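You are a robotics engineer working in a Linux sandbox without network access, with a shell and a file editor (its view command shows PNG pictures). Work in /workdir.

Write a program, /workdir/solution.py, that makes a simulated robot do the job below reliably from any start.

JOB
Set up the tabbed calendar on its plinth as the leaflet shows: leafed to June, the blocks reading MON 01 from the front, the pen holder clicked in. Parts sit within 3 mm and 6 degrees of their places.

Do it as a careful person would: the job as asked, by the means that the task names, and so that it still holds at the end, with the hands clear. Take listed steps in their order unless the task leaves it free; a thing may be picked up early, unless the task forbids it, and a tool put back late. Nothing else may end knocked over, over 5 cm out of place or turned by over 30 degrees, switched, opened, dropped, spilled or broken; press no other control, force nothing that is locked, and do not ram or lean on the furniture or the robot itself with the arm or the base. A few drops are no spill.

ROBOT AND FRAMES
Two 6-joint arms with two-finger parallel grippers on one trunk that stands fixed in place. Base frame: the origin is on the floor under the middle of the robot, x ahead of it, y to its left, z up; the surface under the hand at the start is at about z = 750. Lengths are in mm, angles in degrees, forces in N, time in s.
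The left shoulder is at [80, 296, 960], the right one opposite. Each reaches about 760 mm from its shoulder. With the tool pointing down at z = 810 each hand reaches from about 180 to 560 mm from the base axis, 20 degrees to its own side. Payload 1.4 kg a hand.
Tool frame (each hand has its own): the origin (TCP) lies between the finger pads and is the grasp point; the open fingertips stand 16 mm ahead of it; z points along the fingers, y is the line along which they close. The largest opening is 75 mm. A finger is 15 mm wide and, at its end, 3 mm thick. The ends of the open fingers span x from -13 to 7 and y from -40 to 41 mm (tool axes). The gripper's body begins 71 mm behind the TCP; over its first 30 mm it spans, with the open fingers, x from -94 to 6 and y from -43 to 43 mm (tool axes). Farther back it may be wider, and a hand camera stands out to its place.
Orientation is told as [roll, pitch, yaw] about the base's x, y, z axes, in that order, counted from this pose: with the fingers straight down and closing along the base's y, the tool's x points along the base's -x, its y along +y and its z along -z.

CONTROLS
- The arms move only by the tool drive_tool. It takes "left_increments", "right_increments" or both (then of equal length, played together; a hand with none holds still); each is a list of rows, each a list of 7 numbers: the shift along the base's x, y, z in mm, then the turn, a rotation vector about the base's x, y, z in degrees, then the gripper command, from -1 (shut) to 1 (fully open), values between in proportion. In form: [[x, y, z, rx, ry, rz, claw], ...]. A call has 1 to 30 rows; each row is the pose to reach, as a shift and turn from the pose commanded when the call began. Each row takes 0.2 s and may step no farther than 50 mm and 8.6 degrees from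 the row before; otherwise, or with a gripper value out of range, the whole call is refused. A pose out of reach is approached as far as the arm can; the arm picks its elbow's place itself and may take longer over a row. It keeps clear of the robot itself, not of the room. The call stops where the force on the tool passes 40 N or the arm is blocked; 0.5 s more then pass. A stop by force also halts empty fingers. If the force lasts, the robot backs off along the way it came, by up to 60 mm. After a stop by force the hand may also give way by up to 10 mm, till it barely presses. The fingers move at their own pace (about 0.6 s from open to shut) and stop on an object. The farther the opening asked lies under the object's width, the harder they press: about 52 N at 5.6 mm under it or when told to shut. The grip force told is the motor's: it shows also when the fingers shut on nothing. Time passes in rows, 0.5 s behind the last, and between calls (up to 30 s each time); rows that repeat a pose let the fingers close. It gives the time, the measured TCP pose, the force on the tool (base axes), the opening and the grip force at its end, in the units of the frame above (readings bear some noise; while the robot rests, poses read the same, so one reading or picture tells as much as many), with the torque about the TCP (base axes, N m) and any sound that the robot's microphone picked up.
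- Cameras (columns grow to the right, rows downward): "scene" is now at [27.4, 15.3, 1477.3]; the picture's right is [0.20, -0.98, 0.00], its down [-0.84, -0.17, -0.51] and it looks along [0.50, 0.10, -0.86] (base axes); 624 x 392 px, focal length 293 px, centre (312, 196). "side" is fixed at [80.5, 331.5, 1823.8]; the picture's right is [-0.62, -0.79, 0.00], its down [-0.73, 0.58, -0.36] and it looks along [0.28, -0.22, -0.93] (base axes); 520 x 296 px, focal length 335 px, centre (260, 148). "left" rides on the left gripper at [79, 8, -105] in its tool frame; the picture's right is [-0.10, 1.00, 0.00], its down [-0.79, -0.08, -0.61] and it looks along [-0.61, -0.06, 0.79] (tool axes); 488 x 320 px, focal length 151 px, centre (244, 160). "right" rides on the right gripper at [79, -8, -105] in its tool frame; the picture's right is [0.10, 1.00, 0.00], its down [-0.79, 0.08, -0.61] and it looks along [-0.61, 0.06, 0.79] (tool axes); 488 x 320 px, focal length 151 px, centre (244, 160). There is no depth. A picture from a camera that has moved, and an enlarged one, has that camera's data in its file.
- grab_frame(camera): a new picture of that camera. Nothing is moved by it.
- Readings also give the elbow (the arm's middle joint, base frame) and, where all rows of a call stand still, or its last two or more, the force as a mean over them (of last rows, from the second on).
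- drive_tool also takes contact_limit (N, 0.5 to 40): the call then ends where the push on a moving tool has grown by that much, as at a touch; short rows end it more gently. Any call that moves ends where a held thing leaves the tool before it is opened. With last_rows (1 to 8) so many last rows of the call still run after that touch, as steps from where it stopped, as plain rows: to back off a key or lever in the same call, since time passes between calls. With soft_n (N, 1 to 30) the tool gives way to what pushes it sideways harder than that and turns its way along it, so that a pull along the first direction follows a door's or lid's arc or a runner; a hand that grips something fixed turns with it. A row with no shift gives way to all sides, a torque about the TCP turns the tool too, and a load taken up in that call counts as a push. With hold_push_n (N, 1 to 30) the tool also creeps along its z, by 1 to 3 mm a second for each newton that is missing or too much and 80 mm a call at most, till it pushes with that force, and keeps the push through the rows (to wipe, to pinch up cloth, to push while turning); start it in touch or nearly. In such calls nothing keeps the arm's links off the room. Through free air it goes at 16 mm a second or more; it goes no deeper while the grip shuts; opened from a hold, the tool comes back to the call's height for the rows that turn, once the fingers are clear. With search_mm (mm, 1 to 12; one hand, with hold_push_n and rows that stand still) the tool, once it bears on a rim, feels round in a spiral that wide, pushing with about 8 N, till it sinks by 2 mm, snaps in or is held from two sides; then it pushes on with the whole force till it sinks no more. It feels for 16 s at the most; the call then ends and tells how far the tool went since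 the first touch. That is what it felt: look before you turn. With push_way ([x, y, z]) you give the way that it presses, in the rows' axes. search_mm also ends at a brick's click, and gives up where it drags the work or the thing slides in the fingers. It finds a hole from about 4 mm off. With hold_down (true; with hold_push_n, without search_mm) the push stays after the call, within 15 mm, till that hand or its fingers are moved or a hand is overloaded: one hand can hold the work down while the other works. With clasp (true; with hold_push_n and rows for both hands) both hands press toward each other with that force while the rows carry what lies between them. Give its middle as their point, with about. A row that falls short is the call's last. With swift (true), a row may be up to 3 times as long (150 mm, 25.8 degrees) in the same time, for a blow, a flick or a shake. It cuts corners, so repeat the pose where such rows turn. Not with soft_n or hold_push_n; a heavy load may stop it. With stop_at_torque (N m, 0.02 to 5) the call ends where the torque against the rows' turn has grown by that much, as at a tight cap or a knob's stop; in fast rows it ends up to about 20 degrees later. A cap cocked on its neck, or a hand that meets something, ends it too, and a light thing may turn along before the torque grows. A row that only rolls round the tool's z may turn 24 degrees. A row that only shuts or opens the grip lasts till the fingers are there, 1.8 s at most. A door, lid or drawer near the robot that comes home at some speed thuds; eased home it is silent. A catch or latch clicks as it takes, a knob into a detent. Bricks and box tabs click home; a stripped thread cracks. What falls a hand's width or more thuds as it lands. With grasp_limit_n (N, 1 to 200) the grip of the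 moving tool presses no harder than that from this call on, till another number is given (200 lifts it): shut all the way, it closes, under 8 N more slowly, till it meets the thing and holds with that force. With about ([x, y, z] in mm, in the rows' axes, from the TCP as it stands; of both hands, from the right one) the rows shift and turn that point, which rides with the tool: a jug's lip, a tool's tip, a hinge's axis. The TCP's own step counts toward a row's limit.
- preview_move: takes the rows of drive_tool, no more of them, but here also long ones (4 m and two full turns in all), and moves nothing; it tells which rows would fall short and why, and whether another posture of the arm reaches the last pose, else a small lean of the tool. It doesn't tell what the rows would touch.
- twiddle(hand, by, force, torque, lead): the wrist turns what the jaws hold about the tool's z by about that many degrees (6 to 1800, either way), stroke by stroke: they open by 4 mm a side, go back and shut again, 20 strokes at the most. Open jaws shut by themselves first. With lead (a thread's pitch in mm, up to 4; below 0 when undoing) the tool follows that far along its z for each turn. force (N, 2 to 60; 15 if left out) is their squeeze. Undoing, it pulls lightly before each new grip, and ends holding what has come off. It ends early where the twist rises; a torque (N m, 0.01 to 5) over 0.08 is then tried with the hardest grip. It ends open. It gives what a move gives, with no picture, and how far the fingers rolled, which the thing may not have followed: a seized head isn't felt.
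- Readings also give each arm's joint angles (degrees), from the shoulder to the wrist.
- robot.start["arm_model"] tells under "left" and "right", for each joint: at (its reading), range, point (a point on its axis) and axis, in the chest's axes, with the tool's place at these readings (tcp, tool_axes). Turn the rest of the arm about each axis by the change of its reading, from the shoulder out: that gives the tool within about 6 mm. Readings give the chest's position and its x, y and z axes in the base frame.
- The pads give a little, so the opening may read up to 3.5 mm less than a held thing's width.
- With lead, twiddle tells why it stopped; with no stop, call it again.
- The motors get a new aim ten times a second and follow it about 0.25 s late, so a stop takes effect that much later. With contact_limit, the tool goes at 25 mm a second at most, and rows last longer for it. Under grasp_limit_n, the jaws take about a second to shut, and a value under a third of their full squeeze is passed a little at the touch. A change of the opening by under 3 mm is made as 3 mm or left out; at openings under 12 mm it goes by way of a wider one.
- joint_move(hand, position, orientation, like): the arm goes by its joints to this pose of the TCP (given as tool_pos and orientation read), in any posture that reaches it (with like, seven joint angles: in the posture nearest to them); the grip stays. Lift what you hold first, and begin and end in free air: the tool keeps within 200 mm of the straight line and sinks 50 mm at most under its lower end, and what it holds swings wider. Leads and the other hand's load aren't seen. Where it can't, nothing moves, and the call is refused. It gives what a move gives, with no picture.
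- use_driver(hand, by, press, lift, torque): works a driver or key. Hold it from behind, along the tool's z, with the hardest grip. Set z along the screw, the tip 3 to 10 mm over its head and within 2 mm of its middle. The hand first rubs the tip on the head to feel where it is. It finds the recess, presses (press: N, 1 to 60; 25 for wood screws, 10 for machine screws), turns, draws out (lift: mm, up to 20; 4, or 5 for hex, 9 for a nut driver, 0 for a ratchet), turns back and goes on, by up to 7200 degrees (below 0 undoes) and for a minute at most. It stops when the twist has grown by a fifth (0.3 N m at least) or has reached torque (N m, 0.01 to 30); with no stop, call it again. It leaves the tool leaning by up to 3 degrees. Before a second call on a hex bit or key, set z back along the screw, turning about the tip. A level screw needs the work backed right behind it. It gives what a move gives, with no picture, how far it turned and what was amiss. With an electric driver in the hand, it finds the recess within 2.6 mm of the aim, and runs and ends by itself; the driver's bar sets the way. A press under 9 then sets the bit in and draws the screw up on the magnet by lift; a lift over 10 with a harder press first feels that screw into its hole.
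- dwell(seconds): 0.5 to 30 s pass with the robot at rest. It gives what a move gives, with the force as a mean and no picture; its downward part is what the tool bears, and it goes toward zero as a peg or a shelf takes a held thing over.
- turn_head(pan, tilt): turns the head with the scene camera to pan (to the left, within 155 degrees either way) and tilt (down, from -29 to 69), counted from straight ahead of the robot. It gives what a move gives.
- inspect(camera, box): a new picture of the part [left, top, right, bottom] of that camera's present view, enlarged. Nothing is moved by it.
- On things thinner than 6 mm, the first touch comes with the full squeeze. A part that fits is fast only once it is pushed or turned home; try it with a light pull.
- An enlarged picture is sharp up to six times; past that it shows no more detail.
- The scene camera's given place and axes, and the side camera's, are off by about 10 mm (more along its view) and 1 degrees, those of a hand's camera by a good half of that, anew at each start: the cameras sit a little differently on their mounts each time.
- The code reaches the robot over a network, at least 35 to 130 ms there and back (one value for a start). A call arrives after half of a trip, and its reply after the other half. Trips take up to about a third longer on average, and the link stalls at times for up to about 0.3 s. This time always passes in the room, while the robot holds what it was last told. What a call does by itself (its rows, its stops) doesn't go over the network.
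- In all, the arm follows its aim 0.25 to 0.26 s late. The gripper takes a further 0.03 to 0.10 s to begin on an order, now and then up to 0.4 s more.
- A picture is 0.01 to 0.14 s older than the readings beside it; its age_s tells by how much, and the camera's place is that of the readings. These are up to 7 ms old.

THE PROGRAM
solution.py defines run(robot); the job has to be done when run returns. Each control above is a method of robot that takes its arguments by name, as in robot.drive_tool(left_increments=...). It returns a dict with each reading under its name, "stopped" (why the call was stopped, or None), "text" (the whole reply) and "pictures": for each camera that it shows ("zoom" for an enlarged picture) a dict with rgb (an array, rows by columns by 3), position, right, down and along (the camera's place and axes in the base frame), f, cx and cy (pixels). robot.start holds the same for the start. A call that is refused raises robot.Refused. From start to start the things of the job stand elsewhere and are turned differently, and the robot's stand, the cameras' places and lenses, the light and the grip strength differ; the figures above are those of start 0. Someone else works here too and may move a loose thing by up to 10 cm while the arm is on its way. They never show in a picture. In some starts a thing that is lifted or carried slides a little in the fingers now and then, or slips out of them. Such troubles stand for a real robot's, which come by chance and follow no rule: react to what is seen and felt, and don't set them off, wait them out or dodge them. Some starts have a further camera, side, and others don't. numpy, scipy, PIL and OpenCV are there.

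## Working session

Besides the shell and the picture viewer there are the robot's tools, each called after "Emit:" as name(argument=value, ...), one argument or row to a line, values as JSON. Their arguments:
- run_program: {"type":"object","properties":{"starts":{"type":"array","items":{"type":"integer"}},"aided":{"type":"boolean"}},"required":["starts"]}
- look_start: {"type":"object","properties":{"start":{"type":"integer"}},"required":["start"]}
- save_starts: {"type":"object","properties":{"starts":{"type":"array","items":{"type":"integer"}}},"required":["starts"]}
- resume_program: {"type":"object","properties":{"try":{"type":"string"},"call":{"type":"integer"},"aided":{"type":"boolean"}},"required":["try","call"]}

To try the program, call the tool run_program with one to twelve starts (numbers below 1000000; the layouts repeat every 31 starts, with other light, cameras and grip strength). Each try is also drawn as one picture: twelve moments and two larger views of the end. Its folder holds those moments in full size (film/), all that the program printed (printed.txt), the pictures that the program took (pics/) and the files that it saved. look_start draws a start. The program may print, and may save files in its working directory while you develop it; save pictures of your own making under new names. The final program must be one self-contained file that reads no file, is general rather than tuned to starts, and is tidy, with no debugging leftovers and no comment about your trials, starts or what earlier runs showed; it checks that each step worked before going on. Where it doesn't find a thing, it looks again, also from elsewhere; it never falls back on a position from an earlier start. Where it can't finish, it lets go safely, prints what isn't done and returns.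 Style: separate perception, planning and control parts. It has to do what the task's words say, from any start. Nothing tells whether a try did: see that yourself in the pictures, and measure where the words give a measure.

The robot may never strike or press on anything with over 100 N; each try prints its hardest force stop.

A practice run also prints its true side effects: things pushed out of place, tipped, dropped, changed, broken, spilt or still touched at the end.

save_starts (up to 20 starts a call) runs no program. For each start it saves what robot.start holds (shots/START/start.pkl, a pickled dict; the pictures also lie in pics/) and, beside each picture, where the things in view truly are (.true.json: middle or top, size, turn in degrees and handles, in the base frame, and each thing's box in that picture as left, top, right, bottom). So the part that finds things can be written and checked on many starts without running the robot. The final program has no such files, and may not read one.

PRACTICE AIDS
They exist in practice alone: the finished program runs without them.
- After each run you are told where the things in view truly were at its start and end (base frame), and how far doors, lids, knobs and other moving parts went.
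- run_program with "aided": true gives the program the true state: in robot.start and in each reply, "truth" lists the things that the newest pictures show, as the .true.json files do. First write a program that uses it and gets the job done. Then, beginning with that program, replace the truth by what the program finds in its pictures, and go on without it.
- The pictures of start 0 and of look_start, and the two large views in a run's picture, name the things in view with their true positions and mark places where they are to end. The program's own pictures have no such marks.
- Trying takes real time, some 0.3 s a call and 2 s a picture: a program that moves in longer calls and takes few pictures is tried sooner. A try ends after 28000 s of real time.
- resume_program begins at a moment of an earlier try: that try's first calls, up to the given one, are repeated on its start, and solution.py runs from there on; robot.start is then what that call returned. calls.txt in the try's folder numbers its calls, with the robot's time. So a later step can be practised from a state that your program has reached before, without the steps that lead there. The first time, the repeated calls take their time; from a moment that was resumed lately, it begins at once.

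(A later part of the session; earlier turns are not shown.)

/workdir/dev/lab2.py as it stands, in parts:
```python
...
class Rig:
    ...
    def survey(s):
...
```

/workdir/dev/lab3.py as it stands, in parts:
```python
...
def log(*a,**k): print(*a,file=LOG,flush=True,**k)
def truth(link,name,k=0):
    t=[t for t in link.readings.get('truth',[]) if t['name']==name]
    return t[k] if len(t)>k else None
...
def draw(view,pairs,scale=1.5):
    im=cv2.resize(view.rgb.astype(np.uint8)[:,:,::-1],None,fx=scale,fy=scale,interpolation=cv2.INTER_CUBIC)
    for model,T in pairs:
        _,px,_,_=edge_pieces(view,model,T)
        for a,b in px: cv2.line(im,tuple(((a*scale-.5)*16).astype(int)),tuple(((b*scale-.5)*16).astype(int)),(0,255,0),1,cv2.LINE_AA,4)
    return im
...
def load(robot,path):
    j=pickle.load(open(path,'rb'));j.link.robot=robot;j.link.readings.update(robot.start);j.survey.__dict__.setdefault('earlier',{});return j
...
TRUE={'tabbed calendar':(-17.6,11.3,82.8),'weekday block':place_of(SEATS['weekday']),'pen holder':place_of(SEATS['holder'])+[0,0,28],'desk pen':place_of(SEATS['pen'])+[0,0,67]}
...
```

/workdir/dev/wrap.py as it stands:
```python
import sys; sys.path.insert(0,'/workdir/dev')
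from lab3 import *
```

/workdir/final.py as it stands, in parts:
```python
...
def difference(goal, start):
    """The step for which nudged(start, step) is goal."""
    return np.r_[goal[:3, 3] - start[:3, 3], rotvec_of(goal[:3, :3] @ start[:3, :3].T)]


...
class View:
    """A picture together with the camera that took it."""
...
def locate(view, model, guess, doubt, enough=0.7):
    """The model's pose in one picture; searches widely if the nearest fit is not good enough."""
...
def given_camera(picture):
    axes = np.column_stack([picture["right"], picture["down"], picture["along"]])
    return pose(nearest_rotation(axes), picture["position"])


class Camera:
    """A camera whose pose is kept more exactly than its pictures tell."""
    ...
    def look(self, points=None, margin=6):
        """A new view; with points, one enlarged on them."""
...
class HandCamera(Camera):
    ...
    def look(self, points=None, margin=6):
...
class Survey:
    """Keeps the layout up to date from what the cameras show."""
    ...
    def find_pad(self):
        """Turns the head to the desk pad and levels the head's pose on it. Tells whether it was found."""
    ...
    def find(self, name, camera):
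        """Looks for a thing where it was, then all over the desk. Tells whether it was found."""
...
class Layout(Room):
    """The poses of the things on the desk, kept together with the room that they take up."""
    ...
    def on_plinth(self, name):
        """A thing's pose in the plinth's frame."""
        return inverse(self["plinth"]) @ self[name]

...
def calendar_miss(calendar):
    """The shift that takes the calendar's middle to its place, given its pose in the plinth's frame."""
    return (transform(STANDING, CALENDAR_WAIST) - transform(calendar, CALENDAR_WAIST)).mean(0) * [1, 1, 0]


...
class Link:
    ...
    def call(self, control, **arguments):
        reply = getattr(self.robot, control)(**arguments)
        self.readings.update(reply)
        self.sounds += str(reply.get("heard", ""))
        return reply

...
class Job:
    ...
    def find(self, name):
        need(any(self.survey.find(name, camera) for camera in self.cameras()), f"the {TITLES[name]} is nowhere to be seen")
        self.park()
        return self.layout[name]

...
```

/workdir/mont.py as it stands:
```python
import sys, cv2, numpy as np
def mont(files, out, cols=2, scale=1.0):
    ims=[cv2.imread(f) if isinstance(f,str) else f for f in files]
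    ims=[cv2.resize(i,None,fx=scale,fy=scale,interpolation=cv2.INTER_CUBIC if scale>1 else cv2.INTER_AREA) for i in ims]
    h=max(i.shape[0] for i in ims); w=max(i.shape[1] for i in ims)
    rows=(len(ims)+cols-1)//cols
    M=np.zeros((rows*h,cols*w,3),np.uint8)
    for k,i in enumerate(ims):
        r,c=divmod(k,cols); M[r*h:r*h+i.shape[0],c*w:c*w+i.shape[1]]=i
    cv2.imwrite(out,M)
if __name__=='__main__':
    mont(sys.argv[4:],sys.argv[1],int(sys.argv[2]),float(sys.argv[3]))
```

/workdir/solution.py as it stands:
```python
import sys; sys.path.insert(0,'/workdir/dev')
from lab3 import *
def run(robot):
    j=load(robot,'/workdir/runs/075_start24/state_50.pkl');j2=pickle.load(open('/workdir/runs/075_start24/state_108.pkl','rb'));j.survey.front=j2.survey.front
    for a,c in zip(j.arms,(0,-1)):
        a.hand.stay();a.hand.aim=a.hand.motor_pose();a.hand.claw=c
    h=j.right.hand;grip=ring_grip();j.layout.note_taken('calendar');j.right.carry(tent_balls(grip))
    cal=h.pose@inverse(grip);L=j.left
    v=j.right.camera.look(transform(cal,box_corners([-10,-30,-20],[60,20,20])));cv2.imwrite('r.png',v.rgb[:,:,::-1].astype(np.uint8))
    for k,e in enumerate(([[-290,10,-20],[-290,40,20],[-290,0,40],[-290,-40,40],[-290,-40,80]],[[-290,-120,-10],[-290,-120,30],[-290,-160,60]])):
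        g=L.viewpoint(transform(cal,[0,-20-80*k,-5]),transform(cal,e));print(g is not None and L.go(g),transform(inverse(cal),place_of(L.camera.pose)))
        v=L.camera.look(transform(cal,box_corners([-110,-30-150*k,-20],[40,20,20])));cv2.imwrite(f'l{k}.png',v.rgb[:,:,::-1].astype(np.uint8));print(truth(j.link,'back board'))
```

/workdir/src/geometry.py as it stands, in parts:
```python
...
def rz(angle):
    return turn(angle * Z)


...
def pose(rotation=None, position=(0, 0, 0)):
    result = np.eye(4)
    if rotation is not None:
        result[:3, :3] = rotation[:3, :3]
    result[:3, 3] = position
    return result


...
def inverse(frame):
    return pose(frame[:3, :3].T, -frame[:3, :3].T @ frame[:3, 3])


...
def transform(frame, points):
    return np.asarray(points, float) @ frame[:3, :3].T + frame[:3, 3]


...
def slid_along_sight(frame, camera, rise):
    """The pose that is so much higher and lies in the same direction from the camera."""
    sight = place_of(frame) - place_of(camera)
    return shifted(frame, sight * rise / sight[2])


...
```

Emit:
resume_program(
  try="075_start24",
  call=81,
  aided=true,
)

```text
start 24: the program ran to its end; ended at 122 s after 5 calls; force stops 0; side effects: set calendar is still touched; picture: runs/077_start24/film.png
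truly, at the start (base frame, mm): calendar plinth middle [516.0, -88.0, 764.0], turned -90.0 degrees; date cube middle [603.0, -457.0, 770.0], turned 69.0 degrees; tabbed calendar middle [483.0, 250.0, 794.0], turned -90.0 degrees; weekday block middle [418.0, -360.0, 770.0], turned -82.0 degrees; date cube middle [486.0, -486.0, 769.0], turned 159.0 degrees; desk pen middle [587.0, -380.0, 827.0], turned -90.0 degrees; pen holder middle [588.0, -322.0, 807.0], turned -90.0 degrees; desk pad middle [488.0, -50.0, 752.0], turned -90.0 degrees; back board middle [472.0, 250.0, 792.0], turned to -0.0 degrees (shut 0.0, open 28.0); tabbed january leaf middle [492.0, 248.0, 798.0], turned to -0.0 degrees (shut 0.0, open 329.0); tabbed march leaf middle [493.0, 248.0, 798.0], turned to -0.0 degrees (shut 0.0, open 329.0); tabbed may leaf middle [493.0, 248.0, 797.0], turned to -0.0 degrees (shut 0.0, open 329.0); tabbed july leaf middle [493.0, 248.0, 797.0], turned to -0.0 degrees (shut 0.0, open 329.0); tabbed september leaf middle [494.0, 248.0, 796.0], turned to -0.0 degrees (shut 0.0, open 329.0); tabbed february leaf middle [492.0, 252.0, 798.0], turned to -0.0 degrees (shut 0.0, open 329.0); tabbed november leaf middle [494.0, 248.0, 796.0], turned to -0.0 degrees (shut 0.0, open 329.0)
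truly, at the end (base frame, mm): calendar plinth middle [516.0, -88.0, 764.0], turned -90.0 degrees; date cube middle [603.0, -457.0, 770.0], turned 69.0 degrees; tabbed calendar middle [445.0, 59.0, 950.0], turned -131.0 degrees; weekday block middle [418.0, -360.0, 770.0], turned -82.0 degrees; date cube middle [486.0, -486.0, 769.0], turned 159.0 degrees; desk pen middle [587.0, -380.0, 827.0], turned -90.0 degrees; pen holder middle [588.0, -322.0, 807.0], turned -90.0 degrees; tabbed november leaf middle [451.0, 51.0, 951.0], turned to -0.0 degrees (shut 0.0, open 329.0); tabbed september leaf middle [451.0, 51.0, 951.0], turned to -0.0 degrees (shut 0.0, open 329.0); tabbed july leaf middle [450.0, 51.0, 952.0], turned to -0.0 degrees (shut 0.0, open 329.0); tabbed may leaf middle [450.0, 51.0, 952.0], turned to -0.0 degrees (shut 0.0, open 329.0); tabbed march leaf middle [450.0, 51.0, 953.0], turned to -0.0 degrees (shut 0.0, open 329.0); tabbed january leaf middle [449.0, 51.0, 953.0], turned to -0.0 degrees (shut 0.0, open 329.0); tabbed december leaf middle [454.0, 53.0, 952.0], turned to -0.0 degrees (shut 0.0, open 329.0); tabbed october leaf middle [453.0, 54.0, 953.0], turned to -0.0 degrees (shut 0.0, open 329.0); tabbed august leaf middle [453.0, 54.0, 953.0], turned to -0.0 degrees (shut 0.0, open 329.0)
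truly, parts that move: back board turns from 0 (shut) to 28 (open) degrees: -0 at the start, -0 to -0 on the way, -0 at the end; tabbed january leaf turns from 0 (shut) to 329 (open) degrees: -0 at the start, -0 to -0 on the way, -0 at the end; tabbed march leaf turns from 0 (shut) to 329 (open) degrees: -0 at the start, -0 to -0 on the way, -0 at the end; tabbed may leaf turns from 0 (shut) to 329 (open) degrees: -0 at the start, -0 to -0 on the way, -0 at the end; tabbed july leaf turns from 0 (shut) to 329 (open) degrees: -0 at the start, -0 to -0 on the way, -0 at the end; tabbed september leaf turns from 0 (shut) to 329 (open) degrees: -0 at the start, -0 to -0 on the way, -0 at the end; tabbed february leaf turns from 0 (shut) to 329 (open) degrees: -0 at the start, -0 to -0 on the way, -0 at the end; tabbed november leaf turns from 0 (shut) to 329 (open) degrees: -0 at the start, -0 to -0 on the way, -0 at the end
False [-173.5 -612.    79.4]
None
False [-173.5 -612.    79.4]
None
```

```bash
cd /workdir && ./tr 075_start24 56 66 | grep -v settled | cut -c1-150; cp dev/wrap.py solution.py; cat >> solution.py <<'E'
def run(robot):
    j=load(robot,'/workdir/runs/075_start24/state_50.pkl')
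    def show(tag):
        v=j.left.camera.look();cv2.imwrite(f'l_{tag}.png',v.rgb[:,:,::-1].astype(np.uint8));t=truth(j.link,'back board');print(tag,t and t.get('now'),j.left.hand.opening,j.link.sounds)
    def claw(w): j.link.call('drive_tool',left_increments=[[0]*6+[2*w/75-1]])
    show('a');claw(0);show('b');claw(40);show('c');claw(0)
    for w in (8,12,20,40): claw(w);show(f'd{w}')
E
```

```text
56 78.0 l 1 lift_calendar/open_to [415.5, 276.4, 949.2] [10.5, -19.8, -30.0] w 58.0 0.0 F [-1.3, -0.3, 0.6] 
57 82.3 l 18 lift_calendar/go [366.9, 364.4, 867.0] [-62.2, 11.5, 61.3] w 58.0 0.0 F [0.3, -0.4, 0.2] 
59 84.1 l 3 close_in/glide [379.4, 358.7, 805.4] [-62.4, 11.1, 62.1] w 58.0 0.1 F [-2.6, 0.1, 3.8] 
60 85.0 l 1 settle/settle [378.4, 357.0, 805.1] [-62.4, 11.3, 61.6] w 58.0 0.1 F [0.2, -1.1, -1.2] 
61 86.1 l 3 close_in/glide [404.1, 342.6, 805.3] [-62.7, 11.5, 61.4] w 58.0 0.0 F [-1.7, -0.1, 2.4] 
62 87.2 l 1 lift_calendar/open_to [404.8, 341.7, 804.8] [-62.3, 11.6, 61.7] w 39.2 0.0 F [-1.0, 0.7, 0.6] 
63 88.6 l 4 lift_calendar/glide [409.4, 334.2, 833.4] [-61.5, 12.2, 62.4] w 39.2 0.3 F [0.8, 1.7, -1.9] 
64 89.6 l 1 lift_calendar/open_to [421.7, 337.3, 855.4] [-66.0, 10.3, 60.7] w 4.0 49.7 F [1.6, 0.5, 1.9] 
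65 91.6 l 7 lift_calendar/glide [414.8, 331.2, 941.8] [-60.5, 12.3, 63.0] w 3.6 50.0 F [-1.5, -1.0, -5.5] 
66 95.1 l 14 carry_to/go [431.8, 174.0, 989.2] [-79.0, -17.9, 17.9] w 3.6 49.8 F [-1.9, 0.8, -1.3] 
```

Emit:
resume_program(
  try="075_start24",
  call=79,
  aided=true,
)

```text
start 24: the program ran to its end; ended at 122 s after 14 calls; force stops 0; side effects: set calendar is still touched; set calendar stand is still touched; picture: runs/078_start24/film.png
truly, at the start (base frame, mm): calendar plinth middle [516.0, -88.0, 764.0], turned -90.0 degrees; date cube middle [603.0, -457.0, 770.0], turned 69.0 degrees; tabbed calendar middle [483.0, 250.0, 794.0], turned -90.0 degrees; weekday block middle [418.0, -360.0, 770.0], turned -82.0 degrees; date cube middle [486.0, -486.0, 769.0], turned 159.0 degrees; desk pen middle [587.0, -380.0, 827.0], turned -90.0 degrees; pen holder middle [588.0, -322.0, 807.0], turned -90.0 degrees; desk pad middle [488.0, -50.0, 752.0], turned -90.0 degrees; back board middle [472.0, 250.0, 792.0], turned to -0.0 degrees (shut 0.0, open 28.0); tabbed january leaf middle [492.0, 248.0, 798.0], turned to -0.0 degrees (shut 0.0, open 329.0); tabbed march leaf middle [493.0, 248.0, 798.0], turned to -0.0 degrees (shut 0.0, open 329.0); tabbed may leaf middle [493.0, 248.0, 797.0], turned to -0.0 degrees (shut 0.0, open 329.0); tabbed july leaf middle [493.0, 248.0, 797.0], turned to -0.0 degrees (shut 0.0, open 329.0); tabbed september leaf middle [494.0, 248.0, 796.0], turned to -0.0 degrees (shut 0.0, open 329.0); tabbed february leaf middle [492.0, 252.0, 798.0], turned to -0.0 degrees (shut 0.0, open 329.0); tabbed november leaf middle [494.0, 248.0, 796.0], turned to -0.0 degrees (shut 0.0, open 329.0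)
truly, at the end (base frame, mm): calendar plinth middle [516.0, -88.0, 764.0], turned -90.0 degrees; date cube middle [603.0, -457.0, 770.0], turned 69.0 degrees; tabbed calendar middle [445.0, 59.0, 956.0], turned -131.0 degrees; weekday block middle [418.0, -360.0, 770.0], turned -82.0 degrees; date cube middle [486.0, -486.0, 769.0], turned 159.0 degrees; desk pen middle [587.0, -380.0, 827.0], turned -90.0 degrees; pen holder middle [588.0, -322.0, 807.0], turned -90.0 degrees; tabbed november leaf middle [451.0, 50.0, 957.0], turned to -0.0 degrees (shut 0.0, open 329.0); tabbed september leaf middle [451.0, 50.0, 958.0], turned to -0.0 degrees (shut 0.0, open 329.0); tabbed july leaf middle [451.0, 50.0, 958.0], turned to -0.0 degrees (shut 0.0, open 329.0); tabbed may leaf middle [450.0, 51.0, 958.0], turned to -0.0 degrees (shut 0.0, open 329.0); tabbed march leaf middle [450.0, 51.0, 959.0], turned to -0.0 degrees (shut 0.0, open 329.0); tabbed january leaf middle [449.0, 51.0, 959.0], turned to -0.0 degrees (shut 0.0, open 329.0); tabbed december leaf middle [454.0, 53.0, 958.0], turned to -0.0 degrees (shut 0.0, open 329.0); tabbed october leaf middle [453.0, 53.0, 959.0], turned to -0.0 degrees (shut 0.0, open 329.0); tabbed august leaf middle [453.0, 53.0, 959.0], turned to -0.0 degrees (shut 0.0, open 329.0)
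truly, parts that move: back board turns from 0 (shut) to 28 (open) degrees: -0 at the start, -0 to -0 on the way, -0 at the end; tabbed january leaf turns from 0 (shut) to 329 (open) degrees: -0 at the start, -0 to -0 on the way, -0 at the end; tabbed march leaf turns from 0 (shut) to 329 (open) degrees: -0 at the start, -0 to -0 on the way, -0 at the end; tabbed may leaf turns from 0 (shut) to 329 (open) degrees: -0 at the start, -0 to -0 on the way, -0 at the end; tabbed july leaf turns from 0 (shut) to 329 (open) degrees: -0 at the start, -0 to -0 on the way, -0 at the end; tabbed september leaf turns from 0 (shut) to 329 (open) degrees: -0 at the start, -0 to -0 on the way, -0 at the end; tabbed february leaf turns from 0 (shut) to 329 (open) degrees: -0 at the start, -0 to -0 on the way, -0 at the end; tabbed november leaf turns from 0 (shut) to 329 (open) degrees: -0 at the start, -0 to -0 on the way, -0 at the end
a None 39.6 
b None 3.6 
c None 39.6 
d8 None 7.6 
d12 None 11.6 
d20 None 19.6 
d40 None 39.6
```

```bash
cd /workdir && python3 mont.py /tmp/a.png 2 1.3 runs/078_start24/l_a.png runs/077_start24/r.png runs/075_start24/pics/158_left.png runs/075_start24/pics/113_zoom.png
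```

```text
(no output)
```

View /tmp/a.png

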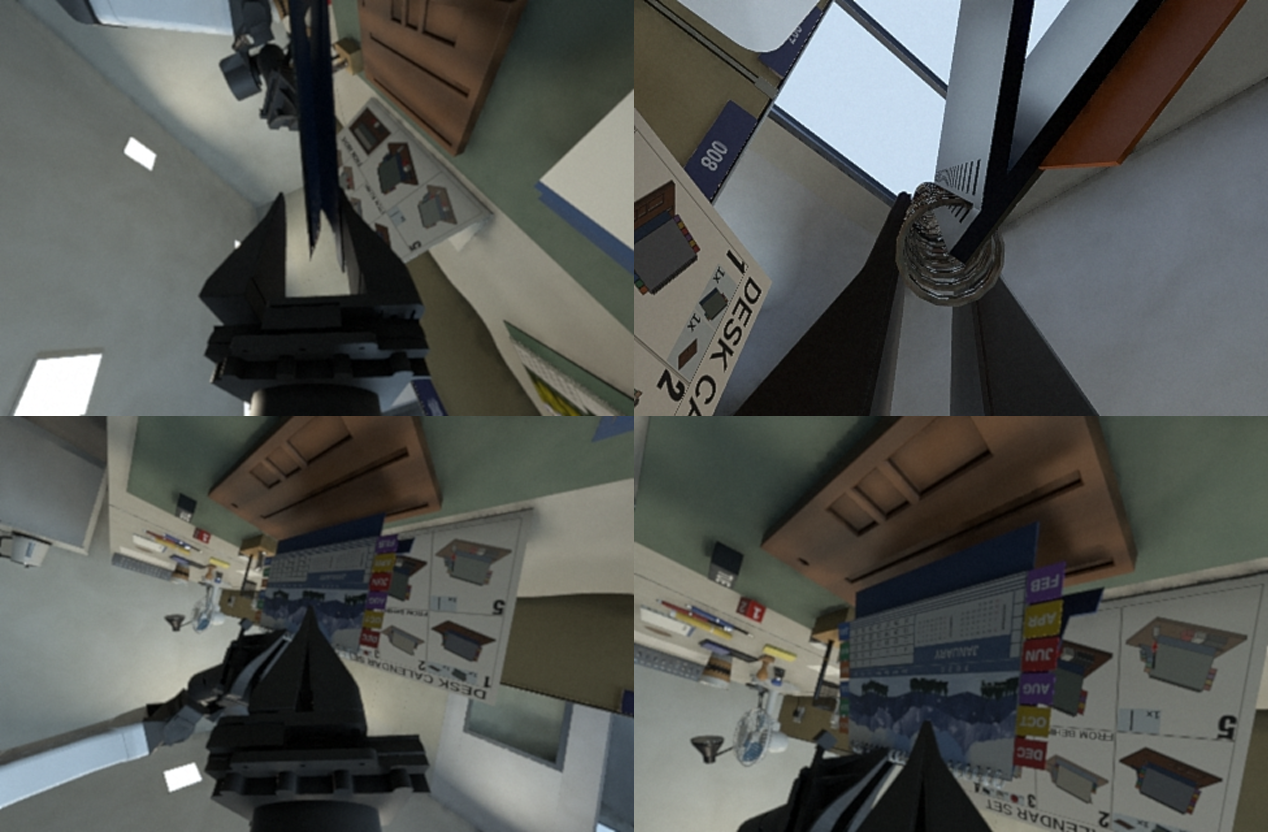

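```bash
cd /workdir && grep -n "def slid_along_sight" -A6 src/geometry.py; cat > /tmp/t.py <<'E'
from lab3 import *
import glob
for d in sorted(glob.glob('/workdir/runs/07[0135]_*')):
    rows=[]
    for f in sorted(glob.glob(d+'/state_*.pkl'),key=lambda f:int(f.split('_')[-1][:-4])):
        j=pickle.load(open(f,'rb'))
        if j.layout.bases.get('calendar')!='plinth': continue
        n=f.split('_')[-1][:-4]
        if not any(l.startswith(('## calendar_','## shows')) and f'call {n} ' in l for l in open(d+'/log.txt')): continue
        p=truth(j.link,'calendar plinth');c=truth(j.link,'tabbed calendar')
        if not p or not c: continue
        P=pose(rz(p['yaw']),np.array(p['centre'])+[0,0,9]);t=transform(inverse(P),c['centre'])-TRUE['tabbed calendar']
        cal=j.layout.on_plinth('calendar');feet=(transform(cal,CALENDAR_FEET)-transform(STANDING,CALENDAR_FEET))
        s=inverse(j.layout['plinth'])@slid_along_sight(j.layout['calendar'],j.survey.head.pose,-feet[:,2]@[.25,.25,.5])
        rows.append(np.r_[(-calendar_miss(cal)-t)[:2],feet[:,2],(-calendar_miss(s)-t)[:2]])
    if rows: print(d[-11:],len(rows),np.mean(rows,0),np.std(rows,0))
E
./py /tmp/t.py
```

```text
106:def slid_along_sight(frame, camera, rise):
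107-    """The pose that is so much higher and lies in the same direction from the camera."""
108-    sight = place_of(frame) - place_of(camera)
109-    return shifted(frame, sight * rise / sight[2])
110-
111-
112-def turned_about(frame, rotation, centre):
070_start45 5 [-0.3 -0.3  0.4 -0.1 -1.3 -0.2 -0.8] [0.  0.4 0.  0.1 0.  0.  0.5]
071_start48 12 [-0.  -0.8  0.9  0.9 -0.7  0.  -0.7] [0.4 0.4 0.1 0.2 0.2 0.4 0.4]
071_start49 10 [ 0.1 -0.8  0.9  1.  -0.6  0.1 -0.7] [0.6 0.4 0.1 0.1 0.2 0.6 0.4]
071_start50 10 [ 0.1 -0.6  0.5  0.5 -0.3  0.1 -0.5] [0.4 0.3 0.3 0.2 0.3 0.4 0.2]
071_start62 10 [-0.4 -1.5  0.9  1.3 -0.3 -0.5 -1.2] [0.2 0.5 0.2 0.5 0.3 0.2 0.4]
071_start64 10 [-0.1 -0.6  1.   0.7 -0.4 -0.1 -0.5] [0.3 0.5 0.2 0.2 0.1 0.3 0.5]
071_start66 10 [-0.3 -0.7  1.   0.9 -0.5 -0.3 -0.5] [0.3 0.2 0.1 0.1 0.3 0.3 0.2]
071_start67 10 [-0.2 -1.   0.7  0.7 -0.6 -0.2 -0.9] [0.3 0.6 0.3 0.5 0.5 0.2 0.4]
071_start74 12 [-0.2 -0.6  0.6  0.6 -0.9 -0.2 -0.7] [0.2 0.4 0.1 0.3 0.2 0.2 0.3]
071_start75 10 [ 0.2 -0.4  1.   0.9 -0.7  0.2 -0.3] [0.5 0.2 0.3 0.1 0.3 0.6 0.2]
071_start77 10 [-0.5 -1.1  0.8  0.6 -1.  -0.5 -1.3] [0.3 0.3 0.1 0.3 0.2 0.3 0.3]
073_start50 5 [-0.5 -0.7  0.9  0.4 -0.2 -0.4 -0.5] [0.  0.3 0.1 0.  0.2 0.  0.4]
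075_start24 3 [ 0.2  0.  -2.  -2.5 -2.9 -0.1 -2.5] [0.7 0.2 0.1 0.1 0.2 0.7 0.2]
075_start29 13 [ 0.4 -1.   0.8  0.8 -0.6  0.3 -1. ] [0.  0.1 0.2 0.3 0.3 0.1 0.1]/tmp/t.py:6: DeprecationWarning: Pickle, copy, and deepcopy support will be removed from itertools in Python 3.14.
  j=pickle.load(open(f,'rb'))
```

```bash
cd /workdir && head -12 runs/075_start24/log.txt | cut -c1-120; cat runs/075_start24/pics/006_zoom.json | cut -c1-400; echo; sed -n '72,122p' src/parts.py; sed -n '258,350p' src/vision.py; ls -d runs/*/pics | wc -l
```

```text
## is_ready False  call 2 t 4.4 
 [1] find_pad 0.91 85 [-0.2  0.6  0.2  0.3  1.4 -0.5] sp [0.5 1.1 0.8]
 [2] find_pad 0.9 84 [ 0.9 -1.6 -1.2  0.1 -0.1  0. ] sp [0.3 0.6 0.5]
 [3] sight_large_plinth 0.81 216 [ 1.   0.3 -0.2  0.   0.  -0.5] sp [0.2 0.1 0.3]
 [4] sight_large_calendar 0.59 77 [-0.5  1.  -0.1 -0.1  0.  -1.1] sp [0.2 0.2 0.3]
 [5] sight_large_rack 0.57 32 [ 0.2 -0.2 -0.1 -0.   0.  -0.5] sp [0.3 0.2 0.3]
 [6] sight_large_rack 0.59 33 [-0.   0.  -0.1 -0.   0.  -0. ] sp [0.3 0.2 0.3]
 [7] sight_socketed_holder 0.9 57 [-0.   0.1 -0.   0.4  0.1 -0. ] sp [0.5 0.3 0.6]
 [8] sight_large_rack 0.58 30 [ 0.  -0.  -0.1 -0.   0.  -0. ] sp [0.3 0.2 0.3]
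 [9] sight_socketed_pen 0.87 44 [ 1.8  1.   0.3  1.  -1.9  0. ] sp [0.5 0.4 0.6]
 [10] sight_block_weekday 0.87 52 [ 1.1 -0.2 -0.4  1.6 -0.7  0.6] sp [0.3 0.3 0.6]
 [11] sight_block_weekday 0.87 52 [ 1.1 -0.2 -0.4  1.6 -0.6 -3.9] sp [0.3 0.3 0.6]
{"position": [33.3, 5.6, 1481.9], "right": [0.0709, -0.9975, 0.0], "down": [-0.8267, -0.0587, -0.5595], "along": [0.5581, 0.0397, -0.8288], "f": 526.2, "cx": 256.9, "cy": 156.0, "age_s": 0.024}

           "white": Patch([0, 0, 15], [28, 28], [-0.03, 0.045, 0.25], [0.05, 0.05, 0.14]),
           "red": Patch([0, 0, 8], [32, 32], [0.9, 0, -0.8], [0.25, 0.15, 0.4])}

PAD_TINT = unit([-1, -0.7, -0.9])
WOOD_TINT = unit([1, -1, 0])
BOARD_TINT = unit([-1, -0.2, 1.2])
GOLD_TINT = unit([1, 0.7, 0])


def chroma(colour):
    return unit(colour - np.mean(colour, -1, keepdims=True))


def pad_edges():
    """The pad's outline against the desk; in front, that is its lower edge."""
    edges = Edges(25)
    for k, inward in enumerate((Y, -X, -Y, X)):
        edges.rim(PAD_CORNERS[[k, (k + 1) % 4]] - (k == 0) * PAD_THICKNESS * Z, Z, inward, PAD_TINT)
    return edges


def add_recess(edges, centre, size):
    """The rim of a rectangular recess, and the foot of each wall that can be seen."""
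    corners = centre + np.array([[-1, -1, 0], [1, -1, 0], [1, 1, 0], [-1, 1, 0]]) * np.r_[size, 0] / 2
    for k, wall in enumerate((Y, -X, -Y, X)):
        a, b = corners[k], corners[(k + 1) % 4]
        sunk = 2.2 * wall - 4.7 * Z
        edges.line(a, b, (Z, wall), wall - Z, DARKER, trim=1.5)
        edges.line(a, b, (Z, -wall), wall, DARKER, trim=1.5)
        edges.line(a + sunk, b + sunk, (wall - 0.15 * Z, (size[1 - k % 2] - 2) * Z - 5 * wall), Z, DARKER, trim=2.5)


def plinth_edges(piece):
    edges = Edges(piece).box(PLINTH_LOW, PLINTH_HIGH, WOOD_TINT, crease=DARKER)
    for groove in GROOVES:
        add_recess(edges, groove, GROOVE_SIZE)
    for name, pocket in POCKETS.items():
        add_recess(edges, pocket, BLOCK_SIZES[name][:2] + [3.5, 4.2])
    return edges.add(Edges().ring(-0.8, 5.5, DARKER, count=10), offset(*HOLE))


def page_height(month, y):
    return 1 + (3.7 - 0.42 * month) * y / PAGE_FOOT


def tab_corners(month):
    """The corners of a month's tab (January is 0) while its leaf lies on the front board."""
    side = 1 - 2 * (month % 2)
    low = PAGE_FOOT + month // 2 * TAB_PITCH
    corners = np.array([[HALF_WIDTH, low, 0], [TAB_END, low, 0],
                        [TAB_END, low + TAB_HEIGHT, 0], [HALF_WIDTH, low + TAB_HEIGHT, 0]]) * [side, 1, 1]


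class Fit:
    """A fitted pose, the share and the number of pieces that lie on edges, and its spread."""

    def __init__(self, frame, support, count, spread):
        self.frame, self.support, self.count, self.spread = frame, support, count, spread


def fit_pose(sources, guess, doubt, reaches, start):
    """Moves a part from its guessed pose onto what is found of it. A source is a view and a model.

    doubt tells how far the guess may be off: three shifts and three turns, in the outer axes.
    """
    prior = np.diag(1 / np.square(np.asarray(doubt, float)))
    frame = start
    normal, support, count = prior, 0.0, 0
    for reach in reaches:
        found = [(find_prints if isinstance(model, Prints) else find_edges)(view, model, frame, reach)
                 for view, model in sources]
        local = [transform(inverse(frame), each[0]) for each in found]
        for _ in range(4):
            normal, pull, near = prior.copy(), prior @ difference(guess, frame), []
            for (view, _), points, (_, pixels, normals, clear) in zip(sources, local, found):
                points = transform(frame, points)
                depth = np.maximum((points - view.eye) @ view.camera[:3, 2], 20)
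                at = view.project(points)
                lean = -((at - view.centre) * normals).sum(-1, keepdims=True) / view.focal
                slope = np.c_[normals, lean] @ view.camera[:3, :3].T * (view.focal / depth)[:, None]
                slope = np.c_[slope, np.radians(np.cross(points - frame[:3, 3], slope))]
                miss = ((pixels - at) * normals).sum(-1)
                noise = np.hypot(0.5, 0.15 * view.focal / depth)
                width = np.maximum(noise, 0.3 * reach * view.focal / depth)
                weight = clear / (1 + (miss / width) ** 2) ** 2 / noise ** 2
                normal += slope.T @ (slope * weight[:, None])
                pull += slope.T @ (miss * weight)
                near.append((np.abs(miss) < 1.6 * noise) * np.minimum(2 * clear, 1))
            frame = nudged(frame, np.linalg.solve(normal, pull))
        near = np.concatenate(near)
        support, count = (float(near.mean()) if len(near) else 0.0), int(near.sum())
    return Fit(frame, support, count, np.sqrt(np.diag(np.linalg.inv(normal))))


def rank_poses(view, model, frames, blur):
    """A score for each of many similar poses: how well the model's edges lie on edges there."""
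    frames = np.asarray(frames)
    ends, sides, tints = model.seen_from(transform(inverse(frames[0]), view.eye))
    if not len(ends):
        return np.zeros(len(frames))
    sigma = float(np.clip(blur * view.scale_at(transform(frames[0], ends.mean((0, 1)))), 0.7, 25))
    image = cv2.GaussianBlur(view.rgb, (0, 0), sigma)
    middles = ends.mean(1)
    points = np.concatenate([middles, middles + unit(ends[:, 1] - ends[:, 0]), middles + sides])
    pixels = view.project(points @ frames[:, :3, :3].transpose(0, 2, 1) + frames[:, None, :3, 3])
    centres, ahead, aside = np.split(pixels, 3, axis=1)
    normals = unit((ahead - centres)[..., ::-1] * [1, -1])
    normals *= np.sign((normals * (aside - centres)).sum(-1, keepdims=True))
    inner, outer = (view.read(image, centres + side * 1.3 * sigma * normals) for side in (1, -1))
    _, contrast = edge_strength(inner - outer, (inner + outer).mean(-1) / 2, tints)
    return np.where(view.shows(centres), contrast / (contrast + 0.2), 0.15).mean(1)


def search_pose(view, model, guess, doubt, size, seed):
    """Narrows a cloud of poses round the guess down on those that suit the picture best."""
    chance = np.random.default_rng(seed)
    doubt = np.asarray(doubt, float)
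    mean, spread = np.zeros(6), np.eye(6)
    lever = np.repeat([1.0, np.radians(size)], 3) * doubt
    for _ in range(8):
        draws = chance.multivariate_normal(mean, spread, 300)
        draws[0] = mean
        frames = np.tile(guess, (len(draws), 1, 1))
        frames[:, :3, :3] = turn(draws[:, 3:] * doubt[3:]) @ guess[:3, :3]
        frames[:, :3, 3] += draws[:, :3] * doubt[:3]
        across = np.linalg.eigvalsh(spread * np.outer(lever, lever))[-2]
        blur = np.clip(0.4 * np.sqrt(across), 0.02 * size, 0.08 * size + 1)
        scores = rank_poses(view, model, frames, blur) - 0.001 * (draws ** 2).sum(1)
        best = draws[np.argsort(-scores)[:20]]
        mean, spread = best[:10].mean(0), 0.85 * np.cov(best.T) + 0.15 * spread
    return nudged(guess, mean * doubt)


def sweep_poses(view, model, guess, reach, yaws, count=10):
    """For each of these turns about the vertical, the best pose within reach (mm) of the guess; the best first."""
    steps = np.linspace(-reach, reach, count + 1)
    ranked = []
    for yaw in yaws:
        turned = turned_about(guess, rz(yaw), transform(guess, model.middle))
        frames = [shifted(turned, [x, y, 0]) for x in steps for y in steps]
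        scores = rank_poses(view, model, frames, 1.1 * reach / count)
        ranked.append((scores.max(), frames[scores.argmax()]))
    return [frame for _, frame in sorted(ranked, key=lambda each: -each[0])]

17
```

```bash
cd /workdir && ls -d runs/*/pics | tr '\n' ' '; cat > dev/replay.py <<'E'
from lab3 import *
import glob,json,types,warnings
warnings.simplefilter('ignore')
def pic(path):
    d=json.load(open(path[:-3]+'json'));d['rgb']=cv2.imread(path)[:,:,::-1].copy();return d
class Fake:
    def __init__(s,run):
        s.files=[f for f in sorted(glob.glob(run+'/pics/*.png')) if '/000_' not in f];s.k=0
        s.robot=types.SimpleNamespace(start={'pictures':{'scene':pic(run+'/pics/000_scene.png')}})
    def call(s,*a,**k): pass
    def picture(s,cam,box=None): s.k+=1;return pic(s.files[s.k-1])
def head_of(run):
    link=Fake(run);s=Survey(Camera(link,'scene'),Layout());assert s.find_pad();return s,link
E
cat > /tmp/t.py <<'E'
from replay import *
for d in sorted(glob.glob('/workdir/runs/07[145]_*')):
    if not os.path.exists(d+'/pics'): continue
    s,link=head_of(d);k=link.k
    v=View(pic(link.files[k-1]),s.head.pose);cv2.imwrite(f'/tmp/pad_{d[-11:]}.png',draw(v,[(PAD_EDGES,s.layout['pad'])],2))
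    s.find('plinth',s.head);v=View(pic(link.files[link.k-1]),s.head.pose);P=s.layout['plinth']
    f0=locate(v,EDGES['plinth'],P,(5,5,.3,.1,.1,2));f=locate(v,EDGES['plinth'],P,(8,8,8,.1,.1,2));f2=locate(v,EDGES['plinth'],P,(8,8,8,1,1,2))
    print(d[-11:],round(f0.support,2),round(f.support,2),difference(f.frame,P),round(f2.support,2),difference(f2.frame,P),'head',difference(s.head.pose,given_camera(s.head.lens)))
E
./py /tmp/t.py
```

```text
runs/072_start50/pics runs/073_start50/pics runs/074_start20/pics runs/074_start21/pics runs/074_start22/pics runs/074_start23/pics runs/074_start24/pics runs/074_start25/pics runs/074_start26/pics runs/074_start27/pics runs/074_start28/pics runs/074_start29/pics runs/075_start24/pics runs/075_start29/pics runs/076_start24/pics runs/077_start24/pics runs/078_start24/pics 074_start20 0.9 0.89 [ 0.  -0.  -0.1  0.   0.  -0. ] 0.89 [ 0. -0. -0.  0.  0.  0.] head [ 0.8  0.  -1.2 -0.4  1.3 -0. ]
074_start21 0.9 0.9 [-0.  -0.   0.   0.   0.1  0. ] 0.9 [-0.1 -0.   0.1  0.   0.1  0. ] head [-7.  -1.9 12.7 -0.5 -0.7 -0. ]
074_start22 0.89 0.89 [ 0.   0.  -0.  -0.   0.1 -0. ] 0.9 [-0.1  0.   0.1 -0.   0.1 -0. ] head [ 1.9 -0.  -3.4 -0.2  0.1 -0. ]
074_start23 0.86 0.86 [ 0.1  0.  -0.2 -0.   0.   0. ] 0.87 [-0.   0.  -0.  -0.1  0.1 -0. ] head [ 3.   1.1 -5.5  0.8  0.1 -0. ]
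074_start24 0.81 0.86 [ 2.2  0.4 -3.5  0.  -0.2 -0. ] 0.88 [ 2.5  0.2 -3.8  0.1 -0.4  0.1] head [  6.4  -0.8 -10.   -0.4  -1.3   0. ]
074_start25 0.86 0.86 [ 0.1 -0.  -0.2 -0.   0.1 -0. ] 0.87 [-0.   0.  -0.1 -0.1  0.2 -0. ] head [-8.9  0.9 15.9 -1.5 -0.7 -0. ]
074_start26 0.87 0.88 [ 0.1 -0.  -0.3 -0.   0.1 -0. ] 0.88 [-0.   0.  -0.2 -0.1  0.2 -0. ] head [-1.3 -0.   2.6  0.5  0.5  0. ]
074_start27 0.89 0.89 [ 0.1 -0.  -0.2 -0.   0.   0. ] 0.88 [ 0.   0.  -0.1 -0.1  0.1 -0. ] head [ 3.7  0.3 -6.   0.2  0.6  0. ]
074_start28 0.88 0.88 [ 0. -0. -0. -0.  0. -0.] 0.89 [-0.   0.   0.  -0.   0.1 -0. ] head [ 10.6  -1.2 -17.   -0.7  -0.8  -0. ]
074_start29 0.8 0.8 [ 0.2  0.  -0.3  0.   0.  -0. ] 0.8 [-0.1 -0.   0.2  0.2  0.1  0.1] head [ 3.6  1.4 -5.8 -0.1 -0.2 -0. ]
075_start24 0.81 0.86 [ 2.2  0.4 -3.5  0.  -0.2 -0. ] 0.88 [ 2.5  0.2 -3.8  0.1 -0.4  0.1] head [  6.4  -0.8 -10.   -0.4  -1.3   0. ]
075_start29 0.8 0.8 [ 0.   0.  -0.1  0.   0.1 -0. ] 0.8 [-0.1 -0.   0.2  0.2  0.1  0.1] head [ 3.7  1.4 -5.8 -0.1 -0.2 -0. ]
```

View /tmp/pad_075_start24.png

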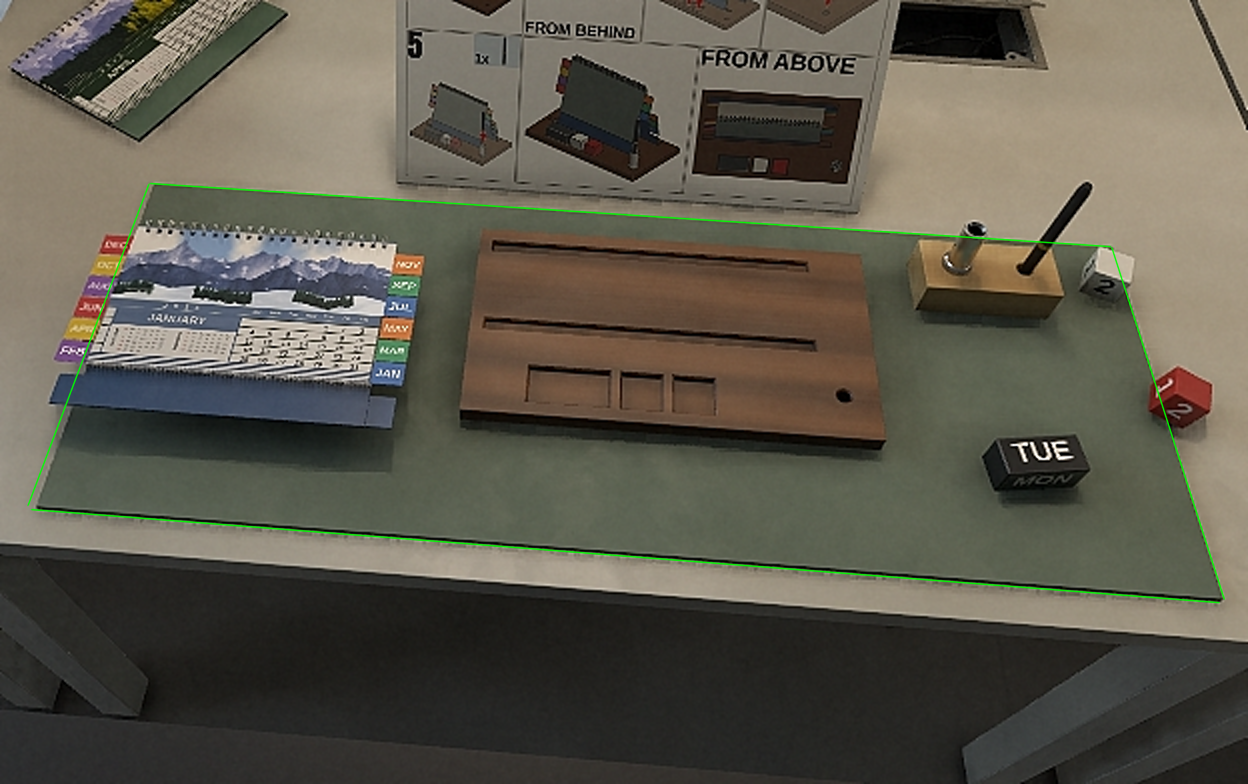

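```bash
cd /workdir && sed -n '/^def locate/,/^def /p' src/vision.py; grep -n "^PAD_CORNERS\|^PAD_THICK" src/parts.py
```

```text
def locate(view, model, guess, doubt, enough=0.7):
    """The model's pose in one picture; searches widely if the nearest fit is not good enough."""
    def worth(fit):
        return fit.count * fit.support - 0.5 * np.square(difference(fit.frame, guess) / doubt).sum()

    def refined(start):
        if model.prints is None:
            return max((fit_pose([(view, model)], guess, doubt, reaches, start) for reaches in ((4, 2.5, 1.5, 1), (1.5, 1.5, 1))), key=worth)
        start = fit_pose([(view, model.prints)], guess, doubt, (18, 12, 6, 3), start).frame
        return fit_pose([(view, model), (view, model.prints)], guess, doubt, (2, 1.5, 1), start)

    best = refined(guess)
    for seed in range(4):
        if best.support >= enough + 0.1 * (seed == 0):
            break
        best = max(best, refined(search_pose(view, model, guess, doubt, length(model.ends.std((0, 1))), seed)), key=worth)
    return best


def changed_places(view, before):
65:PAD_CORNERS = np.array([[-430.0, -160, 0], [430, -160, 0], [430, 160, 0], [-430, 160, 0]])
66:PAD_THICKNESS = 5.0
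```

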